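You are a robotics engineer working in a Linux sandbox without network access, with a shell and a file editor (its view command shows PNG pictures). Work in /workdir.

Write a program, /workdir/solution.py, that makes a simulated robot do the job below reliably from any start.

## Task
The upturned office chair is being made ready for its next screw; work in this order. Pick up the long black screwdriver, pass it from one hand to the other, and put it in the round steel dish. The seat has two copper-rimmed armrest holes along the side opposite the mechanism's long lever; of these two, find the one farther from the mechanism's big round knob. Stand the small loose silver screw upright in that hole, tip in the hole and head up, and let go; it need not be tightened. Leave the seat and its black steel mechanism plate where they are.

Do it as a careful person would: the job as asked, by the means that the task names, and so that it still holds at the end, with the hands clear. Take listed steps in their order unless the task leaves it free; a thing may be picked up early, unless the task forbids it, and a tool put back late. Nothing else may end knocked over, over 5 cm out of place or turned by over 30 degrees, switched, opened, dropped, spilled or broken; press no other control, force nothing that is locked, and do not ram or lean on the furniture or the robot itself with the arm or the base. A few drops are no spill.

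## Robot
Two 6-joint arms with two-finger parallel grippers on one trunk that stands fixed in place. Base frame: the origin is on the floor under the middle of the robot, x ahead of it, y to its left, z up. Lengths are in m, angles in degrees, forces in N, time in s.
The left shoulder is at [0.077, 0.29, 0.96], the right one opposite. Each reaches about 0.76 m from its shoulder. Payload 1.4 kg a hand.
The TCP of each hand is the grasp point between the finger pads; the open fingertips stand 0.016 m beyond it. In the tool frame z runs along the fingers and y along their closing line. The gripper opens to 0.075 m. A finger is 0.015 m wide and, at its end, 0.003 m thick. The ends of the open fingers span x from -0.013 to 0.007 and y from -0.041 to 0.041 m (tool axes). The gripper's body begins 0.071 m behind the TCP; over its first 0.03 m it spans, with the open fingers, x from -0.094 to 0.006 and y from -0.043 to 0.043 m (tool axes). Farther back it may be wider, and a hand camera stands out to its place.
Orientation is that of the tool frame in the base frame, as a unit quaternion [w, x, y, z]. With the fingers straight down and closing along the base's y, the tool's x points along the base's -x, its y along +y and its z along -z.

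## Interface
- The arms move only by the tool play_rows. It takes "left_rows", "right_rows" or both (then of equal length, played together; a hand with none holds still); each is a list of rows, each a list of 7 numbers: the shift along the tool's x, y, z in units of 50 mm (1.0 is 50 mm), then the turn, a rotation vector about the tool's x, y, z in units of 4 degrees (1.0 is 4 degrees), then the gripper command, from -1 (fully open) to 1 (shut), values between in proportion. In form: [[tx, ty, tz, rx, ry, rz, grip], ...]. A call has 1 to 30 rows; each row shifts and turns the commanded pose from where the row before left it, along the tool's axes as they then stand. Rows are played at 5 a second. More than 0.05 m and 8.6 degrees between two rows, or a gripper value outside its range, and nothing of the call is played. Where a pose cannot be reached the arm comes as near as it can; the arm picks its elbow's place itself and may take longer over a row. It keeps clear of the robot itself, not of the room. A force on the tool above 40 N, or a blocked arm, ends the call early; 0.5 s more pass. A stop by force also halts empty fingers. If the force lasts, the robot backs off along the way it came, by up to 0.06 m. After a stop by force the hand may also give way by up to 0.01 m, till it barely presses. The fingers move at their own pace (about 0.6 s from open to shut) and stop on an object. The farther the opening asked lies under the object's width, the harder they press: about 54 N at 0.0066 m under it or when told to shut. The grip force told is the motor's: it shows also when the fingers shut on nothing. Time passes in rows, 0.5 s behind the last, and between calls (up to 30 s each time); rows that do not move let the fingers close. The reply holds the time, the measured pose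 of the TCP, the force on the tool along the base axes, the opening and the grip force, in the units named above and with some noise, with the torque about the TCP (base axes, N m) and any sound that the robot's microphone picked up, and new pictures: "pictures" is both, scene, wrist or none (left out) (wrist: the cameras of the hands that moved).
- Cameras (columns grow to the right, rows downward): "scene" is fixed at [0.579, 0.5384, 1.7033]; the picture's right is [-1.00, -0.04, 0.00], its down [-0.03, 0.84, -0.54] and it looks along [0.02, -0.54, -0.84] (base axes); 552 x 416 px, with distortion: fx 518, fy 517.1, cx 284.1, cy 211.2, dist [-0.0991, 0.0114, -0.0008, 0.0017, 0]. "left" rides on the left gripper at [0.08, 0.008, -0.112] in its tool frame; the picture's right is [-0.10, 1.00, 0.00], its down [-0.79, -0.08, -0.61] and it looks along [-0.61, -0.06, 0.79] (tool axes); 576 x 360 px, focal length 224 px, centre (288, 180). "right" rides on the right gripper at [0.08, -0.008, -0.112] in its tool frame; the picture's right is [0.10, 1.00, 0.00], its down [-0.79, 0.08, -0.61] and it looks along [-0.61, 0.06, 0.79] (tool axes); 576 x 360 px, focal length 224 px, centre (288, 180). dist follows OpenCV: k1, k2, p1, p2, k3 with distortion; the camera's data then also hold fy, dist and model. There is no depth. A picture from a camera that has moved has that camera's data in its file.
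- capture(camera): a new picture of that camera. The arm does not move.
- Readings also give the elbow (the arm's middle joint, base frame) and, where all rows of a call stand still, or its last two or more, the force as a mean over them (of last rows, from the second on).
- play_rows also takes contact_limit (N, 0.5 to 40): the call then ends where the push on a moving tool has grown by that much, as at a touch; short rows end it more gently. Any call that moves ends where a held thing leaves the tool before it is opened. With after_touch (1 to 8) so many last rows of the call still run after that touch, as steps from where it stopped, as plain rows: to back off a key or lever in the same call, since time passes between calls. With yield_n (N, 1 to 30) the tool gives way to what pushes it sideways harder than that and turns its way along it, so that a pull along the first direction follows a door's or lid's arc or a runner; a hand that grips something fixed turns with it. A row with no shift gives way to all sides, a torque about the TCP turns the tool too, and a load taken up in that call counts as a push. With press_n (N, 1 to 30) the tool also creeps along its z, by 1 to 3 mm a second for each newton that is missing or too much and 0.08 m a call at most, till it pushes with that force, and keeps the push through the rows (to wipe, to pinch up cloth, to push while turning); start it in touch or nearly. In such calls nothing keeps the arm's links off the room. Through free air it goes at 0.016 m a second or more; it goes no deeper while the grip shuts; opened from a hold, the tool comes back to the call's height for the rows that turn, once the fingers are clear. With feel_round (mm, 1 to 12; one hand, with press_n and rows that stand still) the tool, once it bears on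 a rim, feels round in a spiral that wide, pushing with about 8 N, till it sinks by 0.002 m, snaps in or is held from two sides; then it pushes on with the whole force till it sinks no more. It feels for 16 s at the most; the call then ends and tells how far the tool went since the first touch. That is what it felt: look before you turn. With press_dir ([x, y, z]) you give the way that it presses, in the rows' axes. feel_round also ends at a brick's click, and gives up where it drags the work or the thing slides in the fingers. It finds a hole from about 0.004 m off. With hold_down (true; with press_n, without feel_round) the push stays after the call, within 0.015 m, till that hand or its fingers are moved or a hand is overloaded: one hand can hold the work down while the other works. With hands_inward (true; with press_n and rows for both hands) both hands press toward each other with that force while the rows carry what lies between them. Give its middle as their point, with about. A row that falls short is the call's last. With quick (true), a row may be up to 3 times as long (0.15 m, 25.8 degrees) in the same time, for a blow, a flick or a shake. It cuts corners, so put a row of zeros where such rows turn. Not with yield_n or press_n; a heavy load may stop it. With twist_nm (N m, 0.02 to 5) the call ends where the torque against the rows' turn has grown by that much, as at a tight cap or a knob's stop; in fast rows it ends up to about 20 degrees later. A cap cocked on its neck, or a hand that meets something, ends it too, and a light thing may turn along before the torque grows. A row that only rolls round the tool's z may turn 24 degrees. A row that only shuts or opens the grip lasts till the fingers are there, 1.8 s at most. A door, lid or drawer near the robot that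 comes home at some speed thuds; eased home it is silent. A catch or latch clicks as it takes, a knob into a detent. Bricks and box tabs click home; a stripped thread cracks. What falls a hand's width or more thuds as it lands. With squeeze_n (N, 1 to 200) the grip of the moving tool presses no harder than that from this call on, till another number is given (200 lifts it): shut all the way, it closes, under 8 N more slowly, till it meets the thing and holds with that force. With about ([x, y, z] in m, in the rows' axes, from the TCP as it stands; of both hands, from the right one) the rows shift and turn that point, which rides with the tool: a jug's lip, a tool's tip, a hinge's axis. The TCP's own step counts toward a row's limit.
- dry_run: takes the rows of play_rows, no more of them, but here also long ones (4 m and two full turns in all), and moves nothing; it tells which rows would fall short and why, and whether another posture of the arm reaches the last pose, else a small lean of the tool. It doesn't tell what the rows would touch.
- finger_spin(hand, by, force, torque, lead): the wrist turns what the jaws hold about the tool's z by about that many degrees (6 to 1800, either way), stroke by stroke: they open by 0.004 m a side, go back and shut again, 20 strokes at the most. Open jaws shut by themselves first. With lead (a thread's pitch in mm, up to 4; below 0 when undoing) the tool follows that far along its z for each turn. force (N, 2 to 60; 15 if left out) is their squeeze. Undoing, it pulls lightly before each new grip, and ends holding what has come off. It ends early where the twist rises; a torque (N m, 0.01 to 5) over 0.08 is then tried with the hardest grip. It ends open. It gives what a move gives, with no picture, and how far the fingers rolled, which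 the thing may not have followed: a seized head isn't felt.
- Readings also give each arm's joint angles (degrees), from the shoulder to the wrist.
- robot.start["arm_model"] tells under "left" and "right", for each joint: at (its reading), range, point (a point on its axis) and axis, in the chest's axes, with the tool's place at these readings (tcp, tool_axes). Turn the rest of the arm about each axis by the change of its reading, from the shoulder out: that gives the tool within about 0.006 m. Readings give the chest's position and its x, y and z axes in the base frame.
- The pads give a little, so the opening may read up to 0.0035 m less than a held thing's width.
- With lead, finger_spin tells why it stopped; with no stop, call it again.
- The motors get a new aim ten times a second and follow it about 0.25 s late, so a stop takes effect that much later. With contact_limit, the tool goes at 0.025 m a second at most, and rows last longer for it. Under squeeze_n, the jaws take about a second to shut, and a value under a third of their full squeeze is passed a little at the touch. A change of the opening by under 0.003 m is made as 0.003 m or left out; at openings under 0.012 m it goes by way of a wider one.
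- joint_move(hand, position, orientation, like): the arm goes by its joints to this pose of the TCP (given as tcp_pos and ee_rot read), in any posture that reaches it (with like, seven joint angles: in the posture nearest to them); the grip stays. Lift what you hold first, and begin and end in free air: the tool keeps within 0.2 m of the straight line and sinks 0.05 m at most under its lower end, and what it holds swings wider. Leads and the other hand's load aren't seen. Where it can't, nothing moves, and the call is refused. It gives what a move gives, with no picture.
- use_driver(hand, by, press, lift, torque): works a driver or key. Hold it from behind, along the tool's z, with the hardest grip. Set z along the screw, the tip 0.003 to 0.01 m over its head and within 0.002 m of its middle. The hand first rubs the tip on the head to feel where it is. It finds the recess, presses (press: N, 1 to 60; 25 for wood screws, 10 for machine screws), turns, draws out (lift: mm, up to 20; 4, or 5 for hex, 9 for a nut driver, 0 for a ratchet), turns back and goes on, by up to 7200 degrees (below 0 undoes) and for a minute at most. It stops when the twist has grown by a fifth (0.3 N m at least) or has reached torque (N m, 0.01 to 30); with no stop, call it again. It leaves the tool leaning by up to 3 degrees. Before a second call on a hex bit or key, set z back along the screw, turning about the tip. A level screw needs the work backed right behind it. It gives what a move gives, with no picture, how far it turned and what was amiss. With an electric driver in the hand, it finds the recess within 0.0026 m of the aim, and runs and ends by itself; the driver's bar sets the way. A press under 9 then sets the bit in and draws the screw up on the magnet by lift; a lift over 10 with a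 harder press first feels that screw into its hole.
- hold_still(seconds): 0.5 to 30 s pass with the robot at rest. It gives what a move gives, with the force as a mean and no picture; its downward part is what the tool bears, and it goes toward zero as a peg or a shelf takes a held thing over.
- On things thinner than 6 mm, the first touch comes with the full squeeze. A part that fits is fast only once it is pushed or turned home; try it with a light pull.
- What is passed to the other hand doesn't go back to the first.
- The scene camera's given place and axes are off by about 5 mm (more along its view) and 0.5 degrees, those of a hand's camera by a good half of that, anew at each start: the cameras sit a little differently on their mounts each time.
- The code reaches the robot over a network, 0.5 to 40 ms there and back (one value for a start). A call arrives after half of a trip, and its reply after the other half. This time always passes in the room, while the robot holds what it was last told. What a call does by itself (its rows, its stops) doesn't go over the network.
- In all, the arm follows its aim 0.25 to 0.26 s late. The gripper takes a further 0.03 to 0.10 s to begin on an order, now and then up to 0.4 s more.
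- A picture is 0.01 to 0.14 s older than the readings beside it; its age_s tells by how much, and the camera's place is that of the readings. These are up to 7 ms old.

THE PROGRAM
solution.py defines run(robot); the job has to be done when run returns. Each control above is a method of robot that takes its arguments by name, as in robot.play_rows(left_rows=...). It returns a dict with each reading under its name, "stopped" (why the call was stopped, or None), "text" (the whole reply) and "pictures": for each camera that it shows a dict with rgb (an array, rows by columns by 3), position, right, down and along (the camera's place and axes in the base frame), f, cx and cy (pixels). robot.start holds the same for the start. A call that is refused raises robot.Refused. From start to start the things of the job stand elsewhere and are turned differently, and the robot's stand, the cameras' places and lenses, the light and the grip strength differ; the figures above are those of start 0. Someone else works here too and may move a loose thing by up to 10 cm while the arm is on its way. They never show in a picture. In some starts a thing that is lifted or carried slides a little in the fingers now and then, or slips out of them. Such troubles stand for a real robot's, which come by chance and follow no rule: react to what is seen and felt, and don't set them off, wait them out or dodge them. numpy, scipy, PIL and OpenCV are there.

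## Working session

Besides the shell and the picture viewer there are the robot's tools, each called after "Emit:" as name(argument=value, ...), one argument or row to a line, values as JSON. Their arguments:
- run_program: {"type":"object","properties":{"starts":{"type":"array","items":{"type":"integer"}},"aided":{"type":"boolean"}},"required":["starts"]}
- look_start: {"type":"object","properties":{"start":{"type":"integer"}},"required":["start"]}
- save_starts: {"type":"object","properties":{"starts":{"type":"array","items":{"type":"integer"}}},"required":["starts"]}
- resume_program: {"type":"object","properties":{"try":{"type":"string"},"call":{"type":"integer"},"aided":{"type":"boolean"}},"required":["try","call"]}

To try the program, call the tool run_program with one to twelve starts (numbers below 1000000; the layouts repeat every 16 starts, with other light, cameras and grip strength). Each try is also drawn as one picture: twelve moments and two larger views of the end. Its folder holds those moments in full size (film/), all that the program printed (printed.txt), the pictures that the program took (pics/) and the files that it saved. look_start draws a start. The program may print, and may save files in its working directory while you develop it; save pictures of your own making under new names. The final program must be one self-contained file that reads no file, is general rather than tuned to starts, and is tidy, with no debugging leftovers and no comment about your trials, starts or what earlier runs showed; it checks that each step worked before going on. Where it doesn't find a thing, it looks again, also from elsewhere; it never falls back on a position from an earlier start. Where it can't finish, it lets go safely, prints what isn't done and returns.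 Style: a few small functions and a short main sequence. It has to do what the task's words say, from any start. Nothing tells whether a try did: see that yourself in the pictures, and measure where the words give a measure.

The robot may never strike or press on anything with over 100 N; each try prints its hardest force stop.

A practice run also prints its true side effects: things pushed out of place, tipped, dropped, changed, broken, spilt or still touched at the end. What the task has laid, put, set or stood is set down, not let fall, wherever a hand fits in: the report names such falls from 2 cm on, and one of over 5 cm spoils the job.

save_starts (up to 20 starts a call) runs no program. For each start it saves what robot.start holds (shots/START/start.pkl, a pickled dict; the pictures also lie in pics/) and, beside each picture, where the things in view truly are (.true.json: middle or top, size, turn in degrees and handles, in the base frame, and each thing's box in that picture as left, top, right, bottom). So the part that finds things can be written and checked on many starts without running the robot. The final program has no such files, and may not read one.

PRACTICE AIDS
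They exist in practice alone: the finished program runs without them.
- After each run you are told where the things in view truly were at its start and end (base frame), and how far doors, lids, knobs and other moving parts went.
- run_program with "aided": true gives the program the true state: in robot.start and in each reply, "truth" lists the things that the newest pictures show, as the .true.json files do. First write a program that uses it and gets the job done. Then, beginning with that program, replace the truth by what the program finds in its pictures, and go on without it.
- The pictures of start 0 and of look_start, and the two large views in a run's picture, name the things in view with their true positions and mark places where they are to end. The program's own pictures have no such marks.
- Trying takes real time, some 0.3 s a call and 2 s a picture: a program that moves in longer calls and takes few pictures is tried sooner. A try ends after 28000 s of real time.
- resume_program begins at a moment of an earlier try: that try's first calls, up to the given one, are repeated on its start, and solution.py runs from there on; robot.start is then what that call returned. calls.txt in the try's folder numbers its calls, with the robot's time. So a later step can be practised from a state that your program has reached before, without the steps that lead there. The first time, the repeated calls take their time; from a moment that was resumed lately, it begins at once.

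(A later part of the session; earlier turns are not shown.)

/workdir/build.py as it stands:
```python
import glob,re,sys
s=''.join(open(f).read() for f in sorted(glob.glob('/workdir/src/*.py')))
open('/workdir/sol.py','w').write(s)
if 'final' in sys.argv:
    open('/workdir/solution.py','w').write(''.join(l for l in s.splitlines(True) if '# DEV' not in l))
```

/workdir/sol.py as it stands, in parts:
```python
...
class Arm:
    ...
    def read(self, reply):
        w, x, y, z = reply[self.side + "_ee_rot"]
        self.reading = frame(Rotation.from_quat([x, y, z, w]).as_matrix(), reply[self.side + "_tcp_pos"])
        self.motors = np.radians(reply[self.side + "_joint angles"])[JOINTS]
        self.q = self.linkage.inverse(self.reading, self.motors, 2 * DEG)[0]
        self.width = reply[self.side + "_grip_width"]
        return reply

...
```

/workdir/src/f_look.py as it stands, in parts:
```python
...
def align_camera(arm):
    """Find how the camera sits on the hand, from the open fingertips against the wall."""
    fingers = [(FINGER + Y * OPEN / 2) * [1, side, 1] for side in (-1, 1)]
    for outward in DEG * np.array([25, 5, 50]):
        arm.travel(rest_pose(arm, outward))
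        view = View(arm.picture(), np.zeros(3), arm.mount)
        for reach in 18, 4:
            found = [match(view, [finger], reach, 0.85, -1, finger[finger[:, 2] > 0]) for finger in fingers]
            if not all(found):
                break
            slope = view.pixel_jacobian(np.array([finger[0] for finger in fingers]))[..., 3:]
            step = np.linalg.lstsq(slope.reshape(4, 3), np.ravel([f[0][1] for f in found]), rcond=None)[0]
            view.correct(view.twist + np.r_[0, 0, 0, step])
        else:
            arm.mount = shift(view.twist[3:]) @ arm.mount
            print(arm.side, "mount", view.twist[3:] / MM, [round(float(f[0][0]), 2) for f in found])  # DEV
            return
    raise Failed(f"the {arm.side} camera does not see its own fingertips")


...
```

```bash
cd /workdir && cat src/g_driver.py src/h_screw.py src/i_main.py; cat devdriver.py dev.py
```

```text
# ---------------------------------------------------------------- the screwdriver

HANDLE_GRIP, SHAFT_GRIP = 0.047, 0.152  # where the two hands hold it, from the butt
DRIVER_BALLS = MM * np.array([[15, 0, 0, 15], [45, 0, 0, 15], [75, 0, 0, 13], [100, 0, 0, 10],
                              [130, 0, 0, 4], [158, 0, 0, 4], [183, 0, 0, 4]])


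def grip_on_driver(station, lean, depth):
    """A tool pose in the screwdriver's frame: from above, the camera toward the tip, the fingers
    leaning toward the butt and reaching so far past the axis."""
    return turn(X * np.pi) @ hand_pose(X * station, np.pi, lean) @ shift(along(UP, depth - 0.016) + X * 0.002)


def lowest_fingertip(poses, opening):
    finger = FINGER + Y * opening / 2
    return carry(poses, np.r_[finger, finger * [1, -1, 1]])[..., 2].min(-1)


def backed(pose, distance):
    """The pose drawn back along the fingers."""
    return pose @ shift(along(UP, -distance))


def locate_dish(room):
    """The dish, by its rim in the scene picture."""
    places = carry(room.chair.pose, grid(span(0.25, 0.005), span(0.6, 0.005), [BENCH_Z - SEAT_Z]))
    return find_standing(dish_fit, [room.look()], places[room.beside_seat(places)])


def driver_in(views, room):
    return find_lying(driver_fit, views, glints(views, SEAT_Z + 0.006, room.on_seat), -5.3 * DEG, 0.145)


def plan_pick(arm, driver):
    """The most upright grip round the handle that the arm reaches, its fingertips just off the seat."""
    spin, lean = grid(span(45 * DEG, 2.5 * DEG), span(40 * DEG, 5 * DEG)).T
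    poses = driver @ turn(along(X, spin)) @ grip_on_driver(HANDLE_GRIP, lean, 0.011)
    floor = carry(driver, X * HANDLE_GRIP)[2] - HANDLE_RADIUS + 0.0015
    poses = backed(poses, np.maximum((floor - lowest_fingertip(poses, 2 * HANDLE_RADIUS)) / -poses[:, 2, 2], 0))
    merit = np.minimum(arm.ease(poses), arm.ease(shift(UP * 0.04) @ poses))
    merit -= (spin / (35 * DEG)) ** 2 + (lean / (60 * DEG)) ** 2
    note("pick spin %.0f lean %.0f merit %.2f" % (spin[merit.argmax()] / DEG, lean[merit.argmax()] / DEG, merit.max()))  # DEV
    return inv(driver) @ poses[merit.argmax()]


def pick_driver(arm, driver):
    """Take the screwdriver by its handle and lift it. False if it has moved or was missed."""
    grip, arm.opening = plan_pick(arm, driver), 0.046
    floor = carry(driver, X * HANDLE_GRIP)[2] - HANDLE_RADIUS + 0.001
    arm.travel(backed(driver @ grip, 0.06))
    for distance in 0.025, 0.0, None:
        driver, fit = refit(driver_fit, [arm.look()], driver, shift(carry(driver, X * 0.09)), [4, 4, 0, 0, 0, 2])
        note("refit %.2f" % fit, check("black screwdriver", carry(driver, X * 0.093)))  # DEV
        if fit < 0.35:
            arm.move(backed(arm.pose(), 0.04))
            return False
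        if distance is not None:
            goal = backed(driver @ grip, distance)
            arm.settle(shift(UP * max(floor - lowest_fingertip(goal, arm.opening), 0)) @ goal, (2, 2, 2), 5)
    arm.opening = 0
    arm.move(driver @ grip, squeeze_n=200)
    arm.grip(0)
    take_hold(arm, driver, DRIVER_BALLS)
    note("gripped", arm.width, origin(inv(arm.held)) / MM)  # DEV
    if 0.022 < arm.width < 0.034:
        arm.move(shift(UP * 0.05) @ arm.pose())
    if 0.022 < arm.width < 0.034:
        return True
    let_go(arm, 0.05)
    arm.move(backed(arm.pose(), 0.04))
    return False


def resting_in_dish(dish, heading):
    """The screwdriver's pose with its handle on the dish's floor and its shaft over the rim."""
    return axis_frame(dish + UP * 0.029 - 0.054 * level(heading), direction(heading, np.array(7.7 * DEG)))


def plan_laying(arm, dish, grips):
    """The screwdriver's heading in the dish and the merit of each of these grips for laying it there."""
    turns = span(50 * DEG, 5 * DEG)
    poses = resting_in_dish(dish, arm.bearing(dish) + np.pi + turns)[:, None] @ grips
    merit = np.minimum(arm.ease(poses, ["dish"]), arm.ease(shift(UP * 0.05) @ poses)) - turns[:, None] ** 2 / 3
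    return arm.bearing(dish) + np.pi + turns[merit.max(1).argmax()], merit.max(0)


def plan_handover(giver, taker, grip):
    """The giver's pose, low over the seat, and the taker's grip on the screwdriver there."""
    def poses(g):
        driver = axis_frame(g[..., :3], direction(g[..., 3], g[..., 4])) @ shift(-0.06 * X)
        return driver @ turn(along(X, g[..., 5])) @ inv(giver.held), driver @ turn(along(X, g[..., 6])) @ grip

    def merit(g):
        giving, taking = poses(g)
        ease = giver.ease(giving, other_q=taker.q) + taker.ease(taking, other_q=giver.solve(giving)[0])
        local = carry(inv(giver.room.chair.pose), g[:, :3])
        outside = np.maximum(np.abs(local[:, :2]) - [0.15, 0.17], 0).max(1)
        return (ease - (outside / 0.06) ** 2 - ((local[:, 2] - 0.06) / 0.04) ** 2
                - (g[:, 4] / (25 * DEG)) ** 2 - (g[:, 6] / (60 * DEG)) ** 2)

    spread = np.r_[0.07, 0.1, 0.02, DEG * np.array([30, 10, 35, 15])]
    middle = np.r_[carry(giver.room.chair.pose, [-0.18, 0.15, 0.07]), DEG * np.array([130, 0, -40, 0])]
    best = search(merit, middle + spread * np.random.default_rng(0).normal(size=(1200, 7)), spread / 3, 40)[0]
    note("handover", carry(inv(giver.room.chair.pose), best[:3]).round(3).tolist(), (best[3:] / DEG).round(), merit(best[None]))  # DEV
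    giving, taking = poses(best)
    return giving, inv(giving @ giver.held) @ taking


def hand_over(giver, taker, dish):
    """Pass the screwdriver on, to a grip on its shaft from which it can be laid in the dish."""
    leans = np.arange(45, 72, 2) * DEG
    grips = grip_on_driver(SHAFT_GRIP, leans, 0.009)
    merit = plan_laying(taker, dish, grips)[1] - ((leans - 52 * DEG) / (30 * DEG)) ** 2
    giving, grip = plan_handover(giver, taker, grips[merit.argmax()])
    giver.travel(giving)
    giver.settle(giving, (4, 4, 4), 3)
    taker.opening = 0.036
    side_view = giver.look()
    driver, fit = refit(driver_fit, [side_view], giver.pose() @ giver.held, giver.pose(), [6, 1, 3, 0, 4, 2])
    note("in giver %.2f" % fit, side_view.marks_seen, check("black screwdriver", carry(driver, X * 0.093)))  # DEV
    take_hold(giver, driver, DRIVER_BALLS)
    taker.travel(shift(UP * 0.05) @ backed(driver @ grip, 0.03))
    view = taker.look()
    driver, fit = refit(driver_fit, [view], driver, driver @ shift(X * 0.1), [2, 3, 3, 0, 1.5, 1.5])
    note("for taker %.2f" % fit, view.marks_seen, check("black screwdriver", carry(driver, X * 0.093)))  # DEV
    taker.move(backed(driver @ grip, 0.02))
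    taker.settle(driver @ grip, (2.5, 2.5, 2), 6)
    taker.grip(0, squeeze_n=200)
    taker.grip(0)
    note("taker width", taker.width, origin(inv(driver) @ taker.pose()) / MM)  # DEV
    if not 0.002 < taker.width < 0.009:
        let_go(taker, 0.036)
        taker.move(backed(taker.pose(), 0.06))
        return False
    take_hold(taker, driver, DRIVER_BALLS)
    let_go(giver, 0.06)
    giver.move(backed(giver.pose(), 0.06))
    giver.travel(rest_pose(giver))
    return True


def lay_in_dish(arm):
    room = arm.room
    dish, fit = locate_dish(room)
    note("dish %.2f" % fit, check("screw dish", origin(dish) + UP * 0.022))  # DEV
    heading = plan_laying(arm, origin(dish), inv(arm.held)[None])[0]
    arm.travel(shift(UP * 0.055) @ resting_in_dish(origin(dish), heading) @ inv(arm.held))
    view = arm.look()
    dish, fit = refit(dish_fit, [view, room.look()], dish, shift(origin(dish)), [4, 4, 0, 0, 0, 0])
    note("dish %.2f" % fit, view.marks_seen, check("screw dish", origin(dish) + UP * 0.022))  # DEV
    note("held", check("black screwdriver", carry(arm.pose() @ arm.held, X * 0.093)))  # DEV
    goal = resting_in_dish(origin(dish), heading) @ inv(arm.held)
    arm.settle(shift(UP * 0.015) @ goal, (2, 2, 3), 4)
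    arm.settle(shift(UP * 0.002) @ goal, (4, 4, 2.5), 3)
    arm.look()
    note("down", (origin(arm.pose()) - origin(goal)) / MM, check("black screwdriver", carry(arm.pose() @ arm.held, X * 0.093)))  # DEV
    let_go(arm, 0.03)
    arm.move(backed(arm.pose(), 0.05))
    arm.look()
    note("laid", check("black screwdriver", carry(resting_in_dish(origin(dish), heading), X * 0.093)))  # DEV



# ---------------------------------------------------------------- the screw

FLANGE_IN_HAND = MM * np.array([-1, 0, 9])
SCREW_BALLS = MM * np.array([[12, 0, 0, -12]])
SEATED = 0.0045  # how deep the tip stands in the hole


def standing(tip, heading, lean=0.0):
    """The screw's pose on its tip, its head leaning toward the heading."""
    return shift(tip) @ turn(along(UP, heading)) @ turn(along(Y, lean - np.pi / 2))


def grip_on_screw(tilt):
    """A tool pose in the screw's frame, with the flange between the fingertips."""
    return turn(Y * np.pi / 2) @ hand_pose(UP * FLANGE_AT, 0, tilt) @ shift(-FLANGE_IN_HAND)


def screw_in(views, room):
    return find_standing(screw_fit, views, glints(views, SEAT_Z + 0.018, room.on_seat) - UP * 0.018)


def plan_screw(arms, tip, hole):
    """The arm, its grip, and its headings at the screw and at the hole."""
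    tilts, turns, plans = np.arange(36, 72, 2) * DEG, span(40 * DEG, 5 * DEG)[:, None], []
    for arm in arms:
        merit, headings = -((tilts - 48 * DEG) / (25 * DEG)) ** 2, []
        for place in tip, hole:
            poses = standing(place, arm.bearing(place) + turns) @ grip_on_screw(tilts)
            ease = arm.ease(poses, ["screw"]) - turns ** 2
            merit = merit + ease.max(0)
            headings.append(arm.bearing(place) + turns[ease.argmax(0), 0])
        k = merit.argmax()
        note(arm.side, "merit %.2f tilt %.0f" % (merit[k], tilts[k] / DEG), np.array(headings)[:, k] / DEG)  # DEV
        plans.append((merit[k], arm, grip_on_screw(tilts[k]), headings[0][k], headings[1][k]))
    return max(plans, key=lambda plan: plan[0])[1:]


def pick_screw(arm, screw, grip):
    """Take the screw by its flange and lift it. False if it has moved or was missed."""
    arm.opening, axes = 0.035, frame(screw[:3, :3], np.zeros(3))
    arm.travel(shift(UP * 0.055) @ screw @ grip)
    for spread, height, within in ([0, 3, 2], 0.018, (2, 2, 3)), ([1.5, 1.5, 0.5], 0, (1.2, 1.2, 1.2)):
        view = arm.look()
        screw, fit = refit(screw_fit, [view], screw, screw, spread + [0, 0, 0])
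        note("refit %.2f" % fit, view.marks_seen, check("loose screw", carry(screw, X * 0.0103)))  # DEV
        if fit < 0.4:
            return False
        arm.settle(shift(UP * height) @ screw @ grip, within, 12, FLANGE_IN_HAND)
    note("at", (inv(screw) @ arm.pose() @ np.r_[FLANGE_IN_HAND, 1])[:3] / MM, "elbow %.0f" % (arm.q[2] / DEG))  # DEV
    arm.grip(0, squeeze_n=10)
    arm.grip(0, squeeze_n=200)
    take_hold(arm, screw, SCREW_BALLS)
    arm.held[1, 3] = 0
    note("gripped", arm.width, origin(arm.held) / MM)  # DEV
    arm.move(shift(UP * 0.035) @ arm.pose())
    return 0.009 < arm.width < 0.015


def measure_hold(arm, hole, heading):
    """Find how the screw sits in the fingers, looking at it against the wall."""
    lean = min(np.arccos(-arm.held[2, 0]) - 72 * DEG, 0)
    arm.travel(standing(hole + UP * 0.055, heading, lean) @ inv(arm.held))
    view = View(arm.picture(), hole, arm.pose() @ arm.mount)
    view.side = arm.side  # DEV
    view.hide(arm.fingers())
    screw = arm.pose() @ arm.held
    screw, fit = refit(held_screw_fit, [view], screw, screw @ shift(X * FLANGE_AT), [1.5, 0.5, 0.5, 0, 3, 3])
    note("held %.2f" % fit, origin(inv(arm.pose()) @ screw) / MM, rotvec(inv(arm.pose() @ arm.held) @ screw) / DEG)  # DEV
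    take_hold(arm, screw, SCREW_BALLS)
    for height in 0.03, 0.012:
        arm.move(standing(hole + UP * height, heading) @ inv(arm.held))
        marks = arm.look().marks_seen
        note("over", marks, check("loose screw", carry(arm.pose() @ arm.held, X * 0.0103)))  # DEV


def tip_of(arm):
    return origin(arm.pose() @ arm.held)


def nod(arm, height, pace=1.0):
    """Bring the tip to a height by the shoulder alone, so that it takes a known way."""
    rate = arm.slopes(origin(arm.held))[1][2] @ SHOULDER
    arm.advance(SHOULDER * (height - tip_of(arm)[2]) / rate, pace=pace)


def tap(arm, place):
    """Set the tip down lightly on a place, from just above. Returns where it landed and its height."""
    arm.relax()
    for _ in range(4):
        if tip_of(arm)[2] < place[2] + 0.004:
            nod(arm, place[2] + 0.007)
    for left in range(3, -1, -1):
        slopes = arm.slopes(origin(arm.held))[1]
        way, tip = slopes @ SHOULDER, tip_of(arm)
        landing = tip + way * (place[2] - tip[2]) / way[2]
        if not left or norm(landing - place) < 0.6 * MM:
            break
        arm.advance(0.7 * (1 - SHOULDER) * damped(slopes * [1, 1, 0, 1, 0, 0], place - landing, 1e-6))
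    nod(arm, place[2] - 0.006, 0.15)
    return landing, tip_of(arm)[2]


def feel_for_hole(arm, hole):
    """Tap where the hole most likely is, till the tip sinks in. Dragging would turn the screw in the fingers."""
    axes = rot(UP * arm.bearing(hole))
    rim = tap(arm, hole + axes @ [0, 0.006, 0])[1]
    note("rim %.1f" % ((rim - hole[2]) / MM))  # DEV
    offsets = grid(span(0.007, 0.25 * MM), span(0.004, 0.25 * MM), [0])
    odds = np.exp(-norm(offsets / [0.002, MM, 1], axis=1) ** 2 / 2)
    places = hole + (offsets + [-0.0015 - 1.5 * (rim - hole[2]), 0.0006, rim - hole[2]]) @ axes.T
    trace = []  # DEV
    for _ in range(25):
        catches = np.exp(-(norm(places[:, None] - places[::7], axis=-1) / MM) ** 4)
        landing, height = tap(arm, places[::7][np.argmax(odds @ catches)])
        trace.append(np.r_[((landing - hole) @ axes)[:2], height - hole[2]] / MM)  # DEV
        if height < rim - 0.002:
            nod(arm, rim - 0.009, 0.15)
            note("in", *trace, (tip_of(arm) - hole) @ axes / MM)  # DEV
            return 0.0033 < rim - tip_of(arm)[2] < 0.0065
        rim += 0.5 * (height - rim)
        odds *= 1 - 0.85 * np.exp(-(norm((places - landing)[:, :2], axis=1) / MM) ** 4)
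    note("missed", *trace)  # DEV
    return False


def stand_in_hole(arm, heading):
    hole = arm.room.chair.target_hole()
    for _ in range(3):
        measure_hold(arm, hole, heading)
        arm.settle(standing(hole + UP * 0.007, heading) @ inv(arm.held), (3, 3, 2.5), 4, origin(arm.held))
        if feel_for_hole(arm, hole):
            break
        arm.relax()
        nod(arm, hole[2] + 0.015)
    else:
        return False
    arm.relax()
    arm.look()
    note("in", check("loose screw", carry(arm.pose() @ arm.held, X * 0.0103)))  # DEV
    let_go(arm, 0.03)
    arm.move(shift(UP * 0.04) @ arm.pose())
    views = [arm.look()]
    screw, fit = refit(head_fit, views, standing(hole - UP * SEATED, 0), shift(hole), [1, 1, 2, 0, 0, 0])
    note("stands %.2f" % fit, (origin(screw) - hole) / MM, check("loose screw", carry(screw, X * 0.0103)))  # DEV
    return True



# ---------------------------------------------------------------- the job

def locate(arms, finder, least, name):
    """Search the seat from both hands, also from elsewhere."""
    room = arms[0].room
    for place in [-0.14, 0.12, 0], [-0.14, -0.05, 0], [-0.06, 0.2, 0], [-0.1, -0.17, 0]:
        views = survey(arms, place)
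        screw, fit = screw_in(views, room)
        note("screw %.2f" % fit, [round(float(screw_fit(v, screw[None])[0]), 2) for v in views], [v.marks_seen for v in views[:2]], check("loose screw", carry(screw, X * 0.0103)))  # DEV
        if fit > 1.2:
            room.add("screw", origin(screw) + np.r_[ring(0.007), ring(0.007, SCREW_LENGTH)])
        pose, fit = finder(views, room)
        if name == "screwdriver": note("driver %.2f" % fit, [round(float(driver_fit(v, pose[None])[0]), 2) for v in views], check("black screwdriver", carry(pose, X * 0.093)))  # DEV
        if fit > least:
            return pose
    raise Failed(f"the {name} was not found")


def do_job(room, left, right):
    arms = left, right
    align_camera(right)
    align_camera(left)
    dish = origin(locate_dish(room)[0])
    room.add("dish", dish + np.r_[ring(0.07), ring(0.07, DISH_HEIGHT)])
    for _ in range(3):
        driver = locate(arms, driver_in, 1.1, "screwdriver")
        rest(left)
        if pick_driver(right, driver):
            break
    else:
        raise Failed("pick")
    if not hand_over(right, left, dish):
        raise Failed("hand over")
    lay_in_dish(left)
    for _ in range(3):
        tip = origin(locate(arms, screw_in, 1.2, "screw"))
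        rest(*arms)
        arm, grip, at_screw, at_hole = plan_screw(arms, tip, room.chair.target_hole())
        if pick_screw(arm, standing(tip, at_screw), grip):
            break
    else:
        raise Failed("pick screw")
    del room.boxes["screw"]
    stand_in_hole(arm, at_hole)
    rest(*arms)


def run(robot):
    try:
        room = Room(robot)
        getattr(robot, "hook", id)(room)  # DEV
        left, right = Arm(robot, "left", room), Arm(robot, "right", room)
        left.other, right.other = right, left
        do_job(room, left, right)
    except (Failed, robot.Refused) as trouble:
        print("Not done:", trouble)
import sys; sys.path.insert(0,'/workdir')
import dev, sol
def run(robot):
    robot=dev.Rec(robot)
    try: sol.run(robot)
    finally: robot.save()
import pickle, numpy as np
np.set_printoptions(precision=1,suppress=True,linewidth=220)
class Rec:
    """logging proxy"""
    def __init__(s,robot): s._r=robot; s.start=robot.start; s.Refused=robot.Refused; s.log=[('start',{},robot.start)]; s.notes=[]; s.views=[]
    def __getattr__(s,n):
        f=getattr(s._r,n)
        def call(**k):
            o=f(**k); s.log.append((n,k,o)); s.last=o
            if o.get('stopped'): print('STOP call',len(s.log)-1,n,o['stopped'])
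            return o
        return call
    def hook(s,room): hook(s,room)
    def save(s): pickle.dump((s.log,s.notes),open('log.pkl','wb'))
import sol
def true(robot,chair,name):
    for n,k,o in robot.log[::-1]:
        T={t['name']:t for t in o.get('truth') or []}
        if name in T:
            c=np.array([t for t in robot.start['truth'] if t['name']=='chair seat'][0]['centre']); c[2]=sol.SEAT_Z
            return sol.carry(chair.pose,np.array(T[name]['centre'])-c),T[name].get('tilt')

def hook(robot,room):
    def check(name,place):
        for n,k,o in robot.log[::-1]:
            if o.get('pictures'):
                T={t['name']:t for t in o.get('truth') or []}
                if name not in T: return '(no truth)'
                c=np.array([t for t in robot.start['truth'] if t['name']=='chair seat'][0]['centre']); c[2]=sol.SEAT_Z
                return 'err %s tilt %s'%((place-sol.carry(room.chair.pose,np.array(T[name]['centre'])-c))*1000,T[name].get('tilt'))
    sol.check=check
    sol.note=lambda *w: print('[%d]'%(len(robot.log)-1),*w)
    import cv2,os
    os.makedirs('fits',exist_ok=True)
    def edges(view,pose,samples):
        s,radius,way=samples.T[...,None]; axis=pose[:3,0]; middle=sol.origin(pose)+s*axis; sight=middle-view.pos
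        side=sol.unit(np.cross(axis,sight)); normal=np.cross(sol.unit(sight),side)*np.cos(way)+side*np.sin(way)
        return view.project(middle+radius*sol.unit(normal-(normal*axis).sum(-1,keepdims=True)*axis))
    count=[0]
    def draw(fit,views,pose,prior=None):
        if pose is None: return
        S={'driver_fit':np.r_[sol.HANDLE,sol.SHAFT],'dish_fit':sol.DISH_RIM,'head_fit':sol.HEAD}.get(fit.__name__,sol.SCREW)
        for v in views:
            e=edges(v,pose,S); h,w=v.gray.shape; ec=np.clip(e,0,[w,h]); c=(ec.min(0)+ec.max(0))/2; half=int(max(np.ptp(ec,axis=0).max()/2+12,28))
            k=340/(2*half+1); im=cv2.resize(cv2.getRectSubPix((255*(v.rgb/255)**0.65).astype(np.uint8),(2*half+1,)*2,tuple(map(float,c))),(340,340),interpolation=cv2.INTER_CUBIC)
            for P,col in ([(edges(v,prior,S),(0,120,255))] if prior is not None else [])+[(e,(255,0,0))]:
                for p in P: cv2.circle(im,tuple(np.int32(np.clip((p-c+half+.5)*k,-999,999))),1 if col[0]==0 else 2,col,-1)
            if hasattr(v,'side'): im=im[::-1,::-1].copy()
            cv2.putText(im,'%d %s %.2f'%(len(robot.log)-1,getattr(v,'side','scene'),fit(v,pose[None])[0]),(3,14),0,0.5,(255,255,0))
            cv2.imwrite('fits/%02d.png'%count[0],im[:,:,::-1]); count[0]+=1
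    def wrap(name):
        f=getattr(sol,name)
        def g(fit,views,*a,**k):
            r=f(fit,views,*a,**k); draw(fit,views,r[0],a[0] if name=='refit' else None); return r
        setattr(sol,name,g)
    for n in ('refit','find_lying','find_standing'): wrap(n)
```

```bash
cd /workdir && ls runs | tail -8 && cat runs/023_start5/printed.txt && cat lg.py fits.py crop.py && nproc && free -g
```

```text
018_start14
019_start14
020_start14
021_start14
022_start14
023_start1
023_start5
023_start8
right mount [-5.3 -1.2 -2.1] [0.98, 0.96]
left mount [-3.  -0.8  4.8] [0.99, 0.96]
[10] screw 1.99 [0.98, 0.37, 0.63] [8, 8] err [-0.5 -1.   0.3] tilt 0
[10] driver 2.19 [0.76, 0.79, 0.65] err [-1.   2.9 -0.2] tilt 5
[11] pick spin -35 lean 5 merit -1.03
[13] refit 0.70 err [ 0.3 -0.5 -0.2] tilt 5
[17] refit 0.59 err [ 0.1 -0.9 -0.2] tilt 5
[19] refit 0.58 err [-0.5  0.1 -0.2] tilt 5
[21] gripped 0.0319 [ 51.6   3.7 -12.4]
[22] handover [-0.149, 0.161, 0.06] [131.   0. -75.  -0.] [-0.2]
[24] in giver 0.49 3 err [-0.5 -6.2  2.7] tilt 33
[26] for taker 0.74 11 err [-2.8 -9.6  7.3] tilt 33
[35] taker width 0.0 [160.5   4.8  -1.6]
Not done: hand over
import sys,pickle,glob,numpy as np
np.set_printoptions(precision=1,suppress=True,linewidth=220)
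log,_=pickle.load(open(glob.glob(f'runs/{sys.argv[1]}/log.pkl')[0],'rb'))
for i in range(int(sys.argv[2]),int(sys.argv[3])+1):
    n,k,o=log[i]
    h=[s for s in('left','right') if s+'_rows' in k] or ([k['hand']] if 'hand' in k else [])
    if not h: print(i,n); continue
    h=h[0]; R=np.array(k.get(h+'_rows',[[0]*7]))
    print(i,h[0],len(R),'d',R[:,:3].sum(0)*50,'p',np.array(o[h+'_tcp_pos'])*1000,'q',np.array(o[h+'_joint angles'])[[0,1,3,4,5,6]],'F',np.array(o[h+'_ft_force']),'w %.1f'%(o[h+'_grip_width']*1000),'t',o['t'],o['stopped'] or '')
    if len(sys.argv)>4: print(o['text'][:int(sys.argv[4])])
import sys,cv2,numpy as np,glob
# fits.py runprefix first last
F=sorted(glob.glob(f'runs/{sys.argv[1]}/fits/*.png') or glob.glob(f'runs/{sys.argv[1]}*/fits/*.png'),key=lambda f:int(f.split('/')[-1][:-4]))
print(len(F)); F=F[int(sys.argv[2]):int(sys.argv[3]) if len(sys.argv)>3 else None]
ims=[cv2.imread(f) for f in F]; cols=min(5,len(ims))
while len(ims)%cols: ims.append(np.zeros_like(ims[0]))
cv2.imwrite('viz/m.png',np.vstack([np.hstack(ims[i:i+cols]) for i in range(0,len(ims),cols)]))
import sys,cv2,numpy as np,glob,pickle
# crop.py run cols scale half  call[:cx:cy] ...   (wrist pictures rotated by 180 deg so that up is up)
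run,cols,sc,hf=sys.argv[1],int(sys.argv[2]),float(sys.argv[3]),int(sys.argv[4]);ims=[]
log,_=pickle.load(open(glob.glob(f'runs/{run}*/log.pkl')[0],'rb'))
for a in sys.argv[5:]:
    n,*c=a.split(':'); cx,cy=map(int,c) if c else (288,145)
    for cam,p in log[int(n)][2]['pictures'].items():
        im=(255*(p['rgb'][:,:,::-1]/255.)**0.7).astype(np.uint8)
        im=cv2.getRectSubPix(im,(2*hf+1,2*hf+1),(cx,cy)) if hf else cv2.resize(im,(576,360))
        if cam!='scene': im=im[::-1,::-1]
        im=cv2.resize(im,None,fx=sc,fy=sc,interpolation=cv2.INTER_CUBIC); cv2.putText(im,n+cam,(3,16),0,0.55,(0,255,255),1);ims.append(im)
while len(ims)%cols: ims.append(np.zeros_like(ims[0]))
cv2.imwrite('viz/m.png',np.vstack([np.hstack(ims[i:i+cols]) for i in range(0,len(ims),cols)]))
2
               total        used        free      shared  buff/cache   available
Mem:               3           0           3           0           0           3
Swap:              0           0           0
```

```bash
cd /workdir && cat runs/023_start8/printed.txt; ls runs/023_start8 runs/023_start5
```

```text
right mount [-6.7 -0.4  0.7] [0.98, 0.91]
left mount [-2.3 -1.5  7.2] [0.99, 0.98]
[10] screw 2.20 [0.83, 0.74, 0.64] [11, 10] err [-0.5 -0.4  0.3] tilt 0
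[10] driver 2.36 [0.82, 0.89, 0.65] err [-0.5  2.7 -0.2] tilt 5
[11] pick spin -20 lean -5 merit -0.36
[13] refit 0.76 err [ 0.2  0.  -0.2] tilt 5
[15] refit 0.60 err [-0.4 -0.7 -0.2] tilt 5
[17] refit 0.57 err [-0.5 -1.1 -0.2] tilt 5
[19] gripped 0.033 [47.8  2.1 -9. ]
[20] handover [-0.145, 0.108, 0.06] [106.   0. -81.  -0.] [-0.2]
[23] in giver 0.55 4 err [ 0.4 -0.5 -0.4] tilt 58
[25] for taker 0.80 7 err [-0.8 -1.2 -0.3] tilt 58
[30] taker width 0.0047 [158.3   4.7   0.3]
[34] dish 0.91 err [ 5.8 -1.4  0. ] tilt 1
[37] dish 0.84 3 err [ 2.  -1.9  0. ] tilt 1
[37] held err [-3.4  1.3  1.8] tilt 61
[42] down [ 2.1 -1.2  3.4] err [-4.2 -0.8  1.4] tilt 65
[45] laid err [-5.5  3.3  1.5] tilt 91
[50] screw 2.17 [0.87, 0.67, 0.64] [12, 9] err [ 1.1 -0.6  0.3] tilt 0
[52] left merit -0.52 tilt 60 [-43.1 -37. ]
[52] right merit -4.79 tilt 56 [27.2 25.1]
[54] refit 0.92 5 err [ 0.2 -0.3  0.3] tilt 0
[56] refit 0.55 4 err [ 0.  -0.6 -0.8] tilt 0
[60] at [17.6 -0.3 -0.6] elbow 54
[62] gripped 0.0112 [17.6  0.  17.1]
[65] held 0.58 [17.2 -0.6 16.1] [ 0.   2.1 -0.4]
[67] over 5 err [-1.6 -1.2 -1.2] tilt 8
[69] over 3 err [-2.2 -0.6 -0.8] tilt 8
[76] rim -1.0
[182] in [ 0.7  0.7 -1.3] [-0.5 -0.  -1.5] [-1.8  0.8 -1.6] [ 2.1  0.7 -1.2] [-0.7  1.8 -1.4] [ 1.5  0.2 -1. ] [-1.5 -1.1 -1.8] [-2.4  0.1 -2. ] [ 0.1  0.8 -1.6] [ 2.   2.1 -1.3] [ 0.6 -0.2 -1.2] [-2.7  1.3 -1.8] [ 3.   0.3 -1.2] [ 1.2  1.9 -1.4] [-4.4 -0.2 -1.4] [ 0.4 -0.3 -1.3] [ 1.1 -0.8 -1.3] [-1.   0.9 -8.2] [-1.9  0.9 -8.4]
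[186] held 0.66 [15.5 -0.  15.3] [-0.   0.3 -2.1]
[188] over 4 err [-0.9  0.5 -1.6] tilt 1
[190] over 3 err [-1.6  1.  -0.8] tilt 1
[197] rim -1.5
[345] missed [ 0.5  1.5 -1.7] [ 0.8 -0.1 -1.4] [ 1.9  0.8 -1.4] [-0.9  0.4 -1.6] [ 2.9  1.7 -1.9] [ 2.8  0.5 -1.4] [-0.5  1.6 -1.8] [-2.2  1.  -1.7] [-0.7  0.5 -1.7] [ 1.9 -0.  -1.8] [-0.4 -0.9 -1.7] [ 4.3  0.4 -1.9] [ 2.5  2.  -1.9] [-1.1  0.1 -2. ] [ 3.2 -1.2 -1.7] [ 0.6  1.4 -1.9] [-0.5  0.5 -2. ] [-2.5  0.4 -1.9] [ 1.  -1.3 -1.4] [-1.6  2.2 -2. ] [ 1.   2.3 -1.6] [ 3.3  2.1 -1.7] [ 1.3 -0.4 -2.5] [-2.6 -0.  -2.2] [ 5.1  1.1 -1.9]
[349] held 0.63 [14.6  0.3 14.7] [-0.   0.  -1.2]
[351] over 5 err [-1.8  0.6 -1. ] tilt 4
[353] over 3 err [-2.1  0.7 -0.3] tilt 4
[359] rim -0.9
[378] in [-0.9  1.  -0.9] [ 0.5  0.8 -1.2] [-2.3  0.2 -5.4] [-2.4  0.5 -5.8]
[380] in err [-1.1  2.6 -0.7] tilt 0
[383] stands 0.55 [ 1.3  1.4 -3.4] err [1.  1.4 0.9] tilt 0
runs/023_start5:
calls.txt
film.png
fits
log.pkl
printed.txt
solution.py

runs/023_start8:
calls.txt
film.png
fits
log.pkl
printed.txt
solution.py
```

```bash
cd /workdir && python3 - <<'E'
s=open('dev.py').read()
s=s.replace("sol.note=lambda *w: print('[%d]'%(len(robot.log)-1),*w)","sol.note=lambda *w: print('[%d]'%(len(robot.log)-1),*w,file=open('notes.txt','a'))")
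open('dev.py','w').write(s)
E
sed -i 's/            print(arm.side, "mount"/            note(arm.side, "mount"/' src/f_look.py && python3 build.py && cp devdriver.py solution.py
```

```text
(no output)
```

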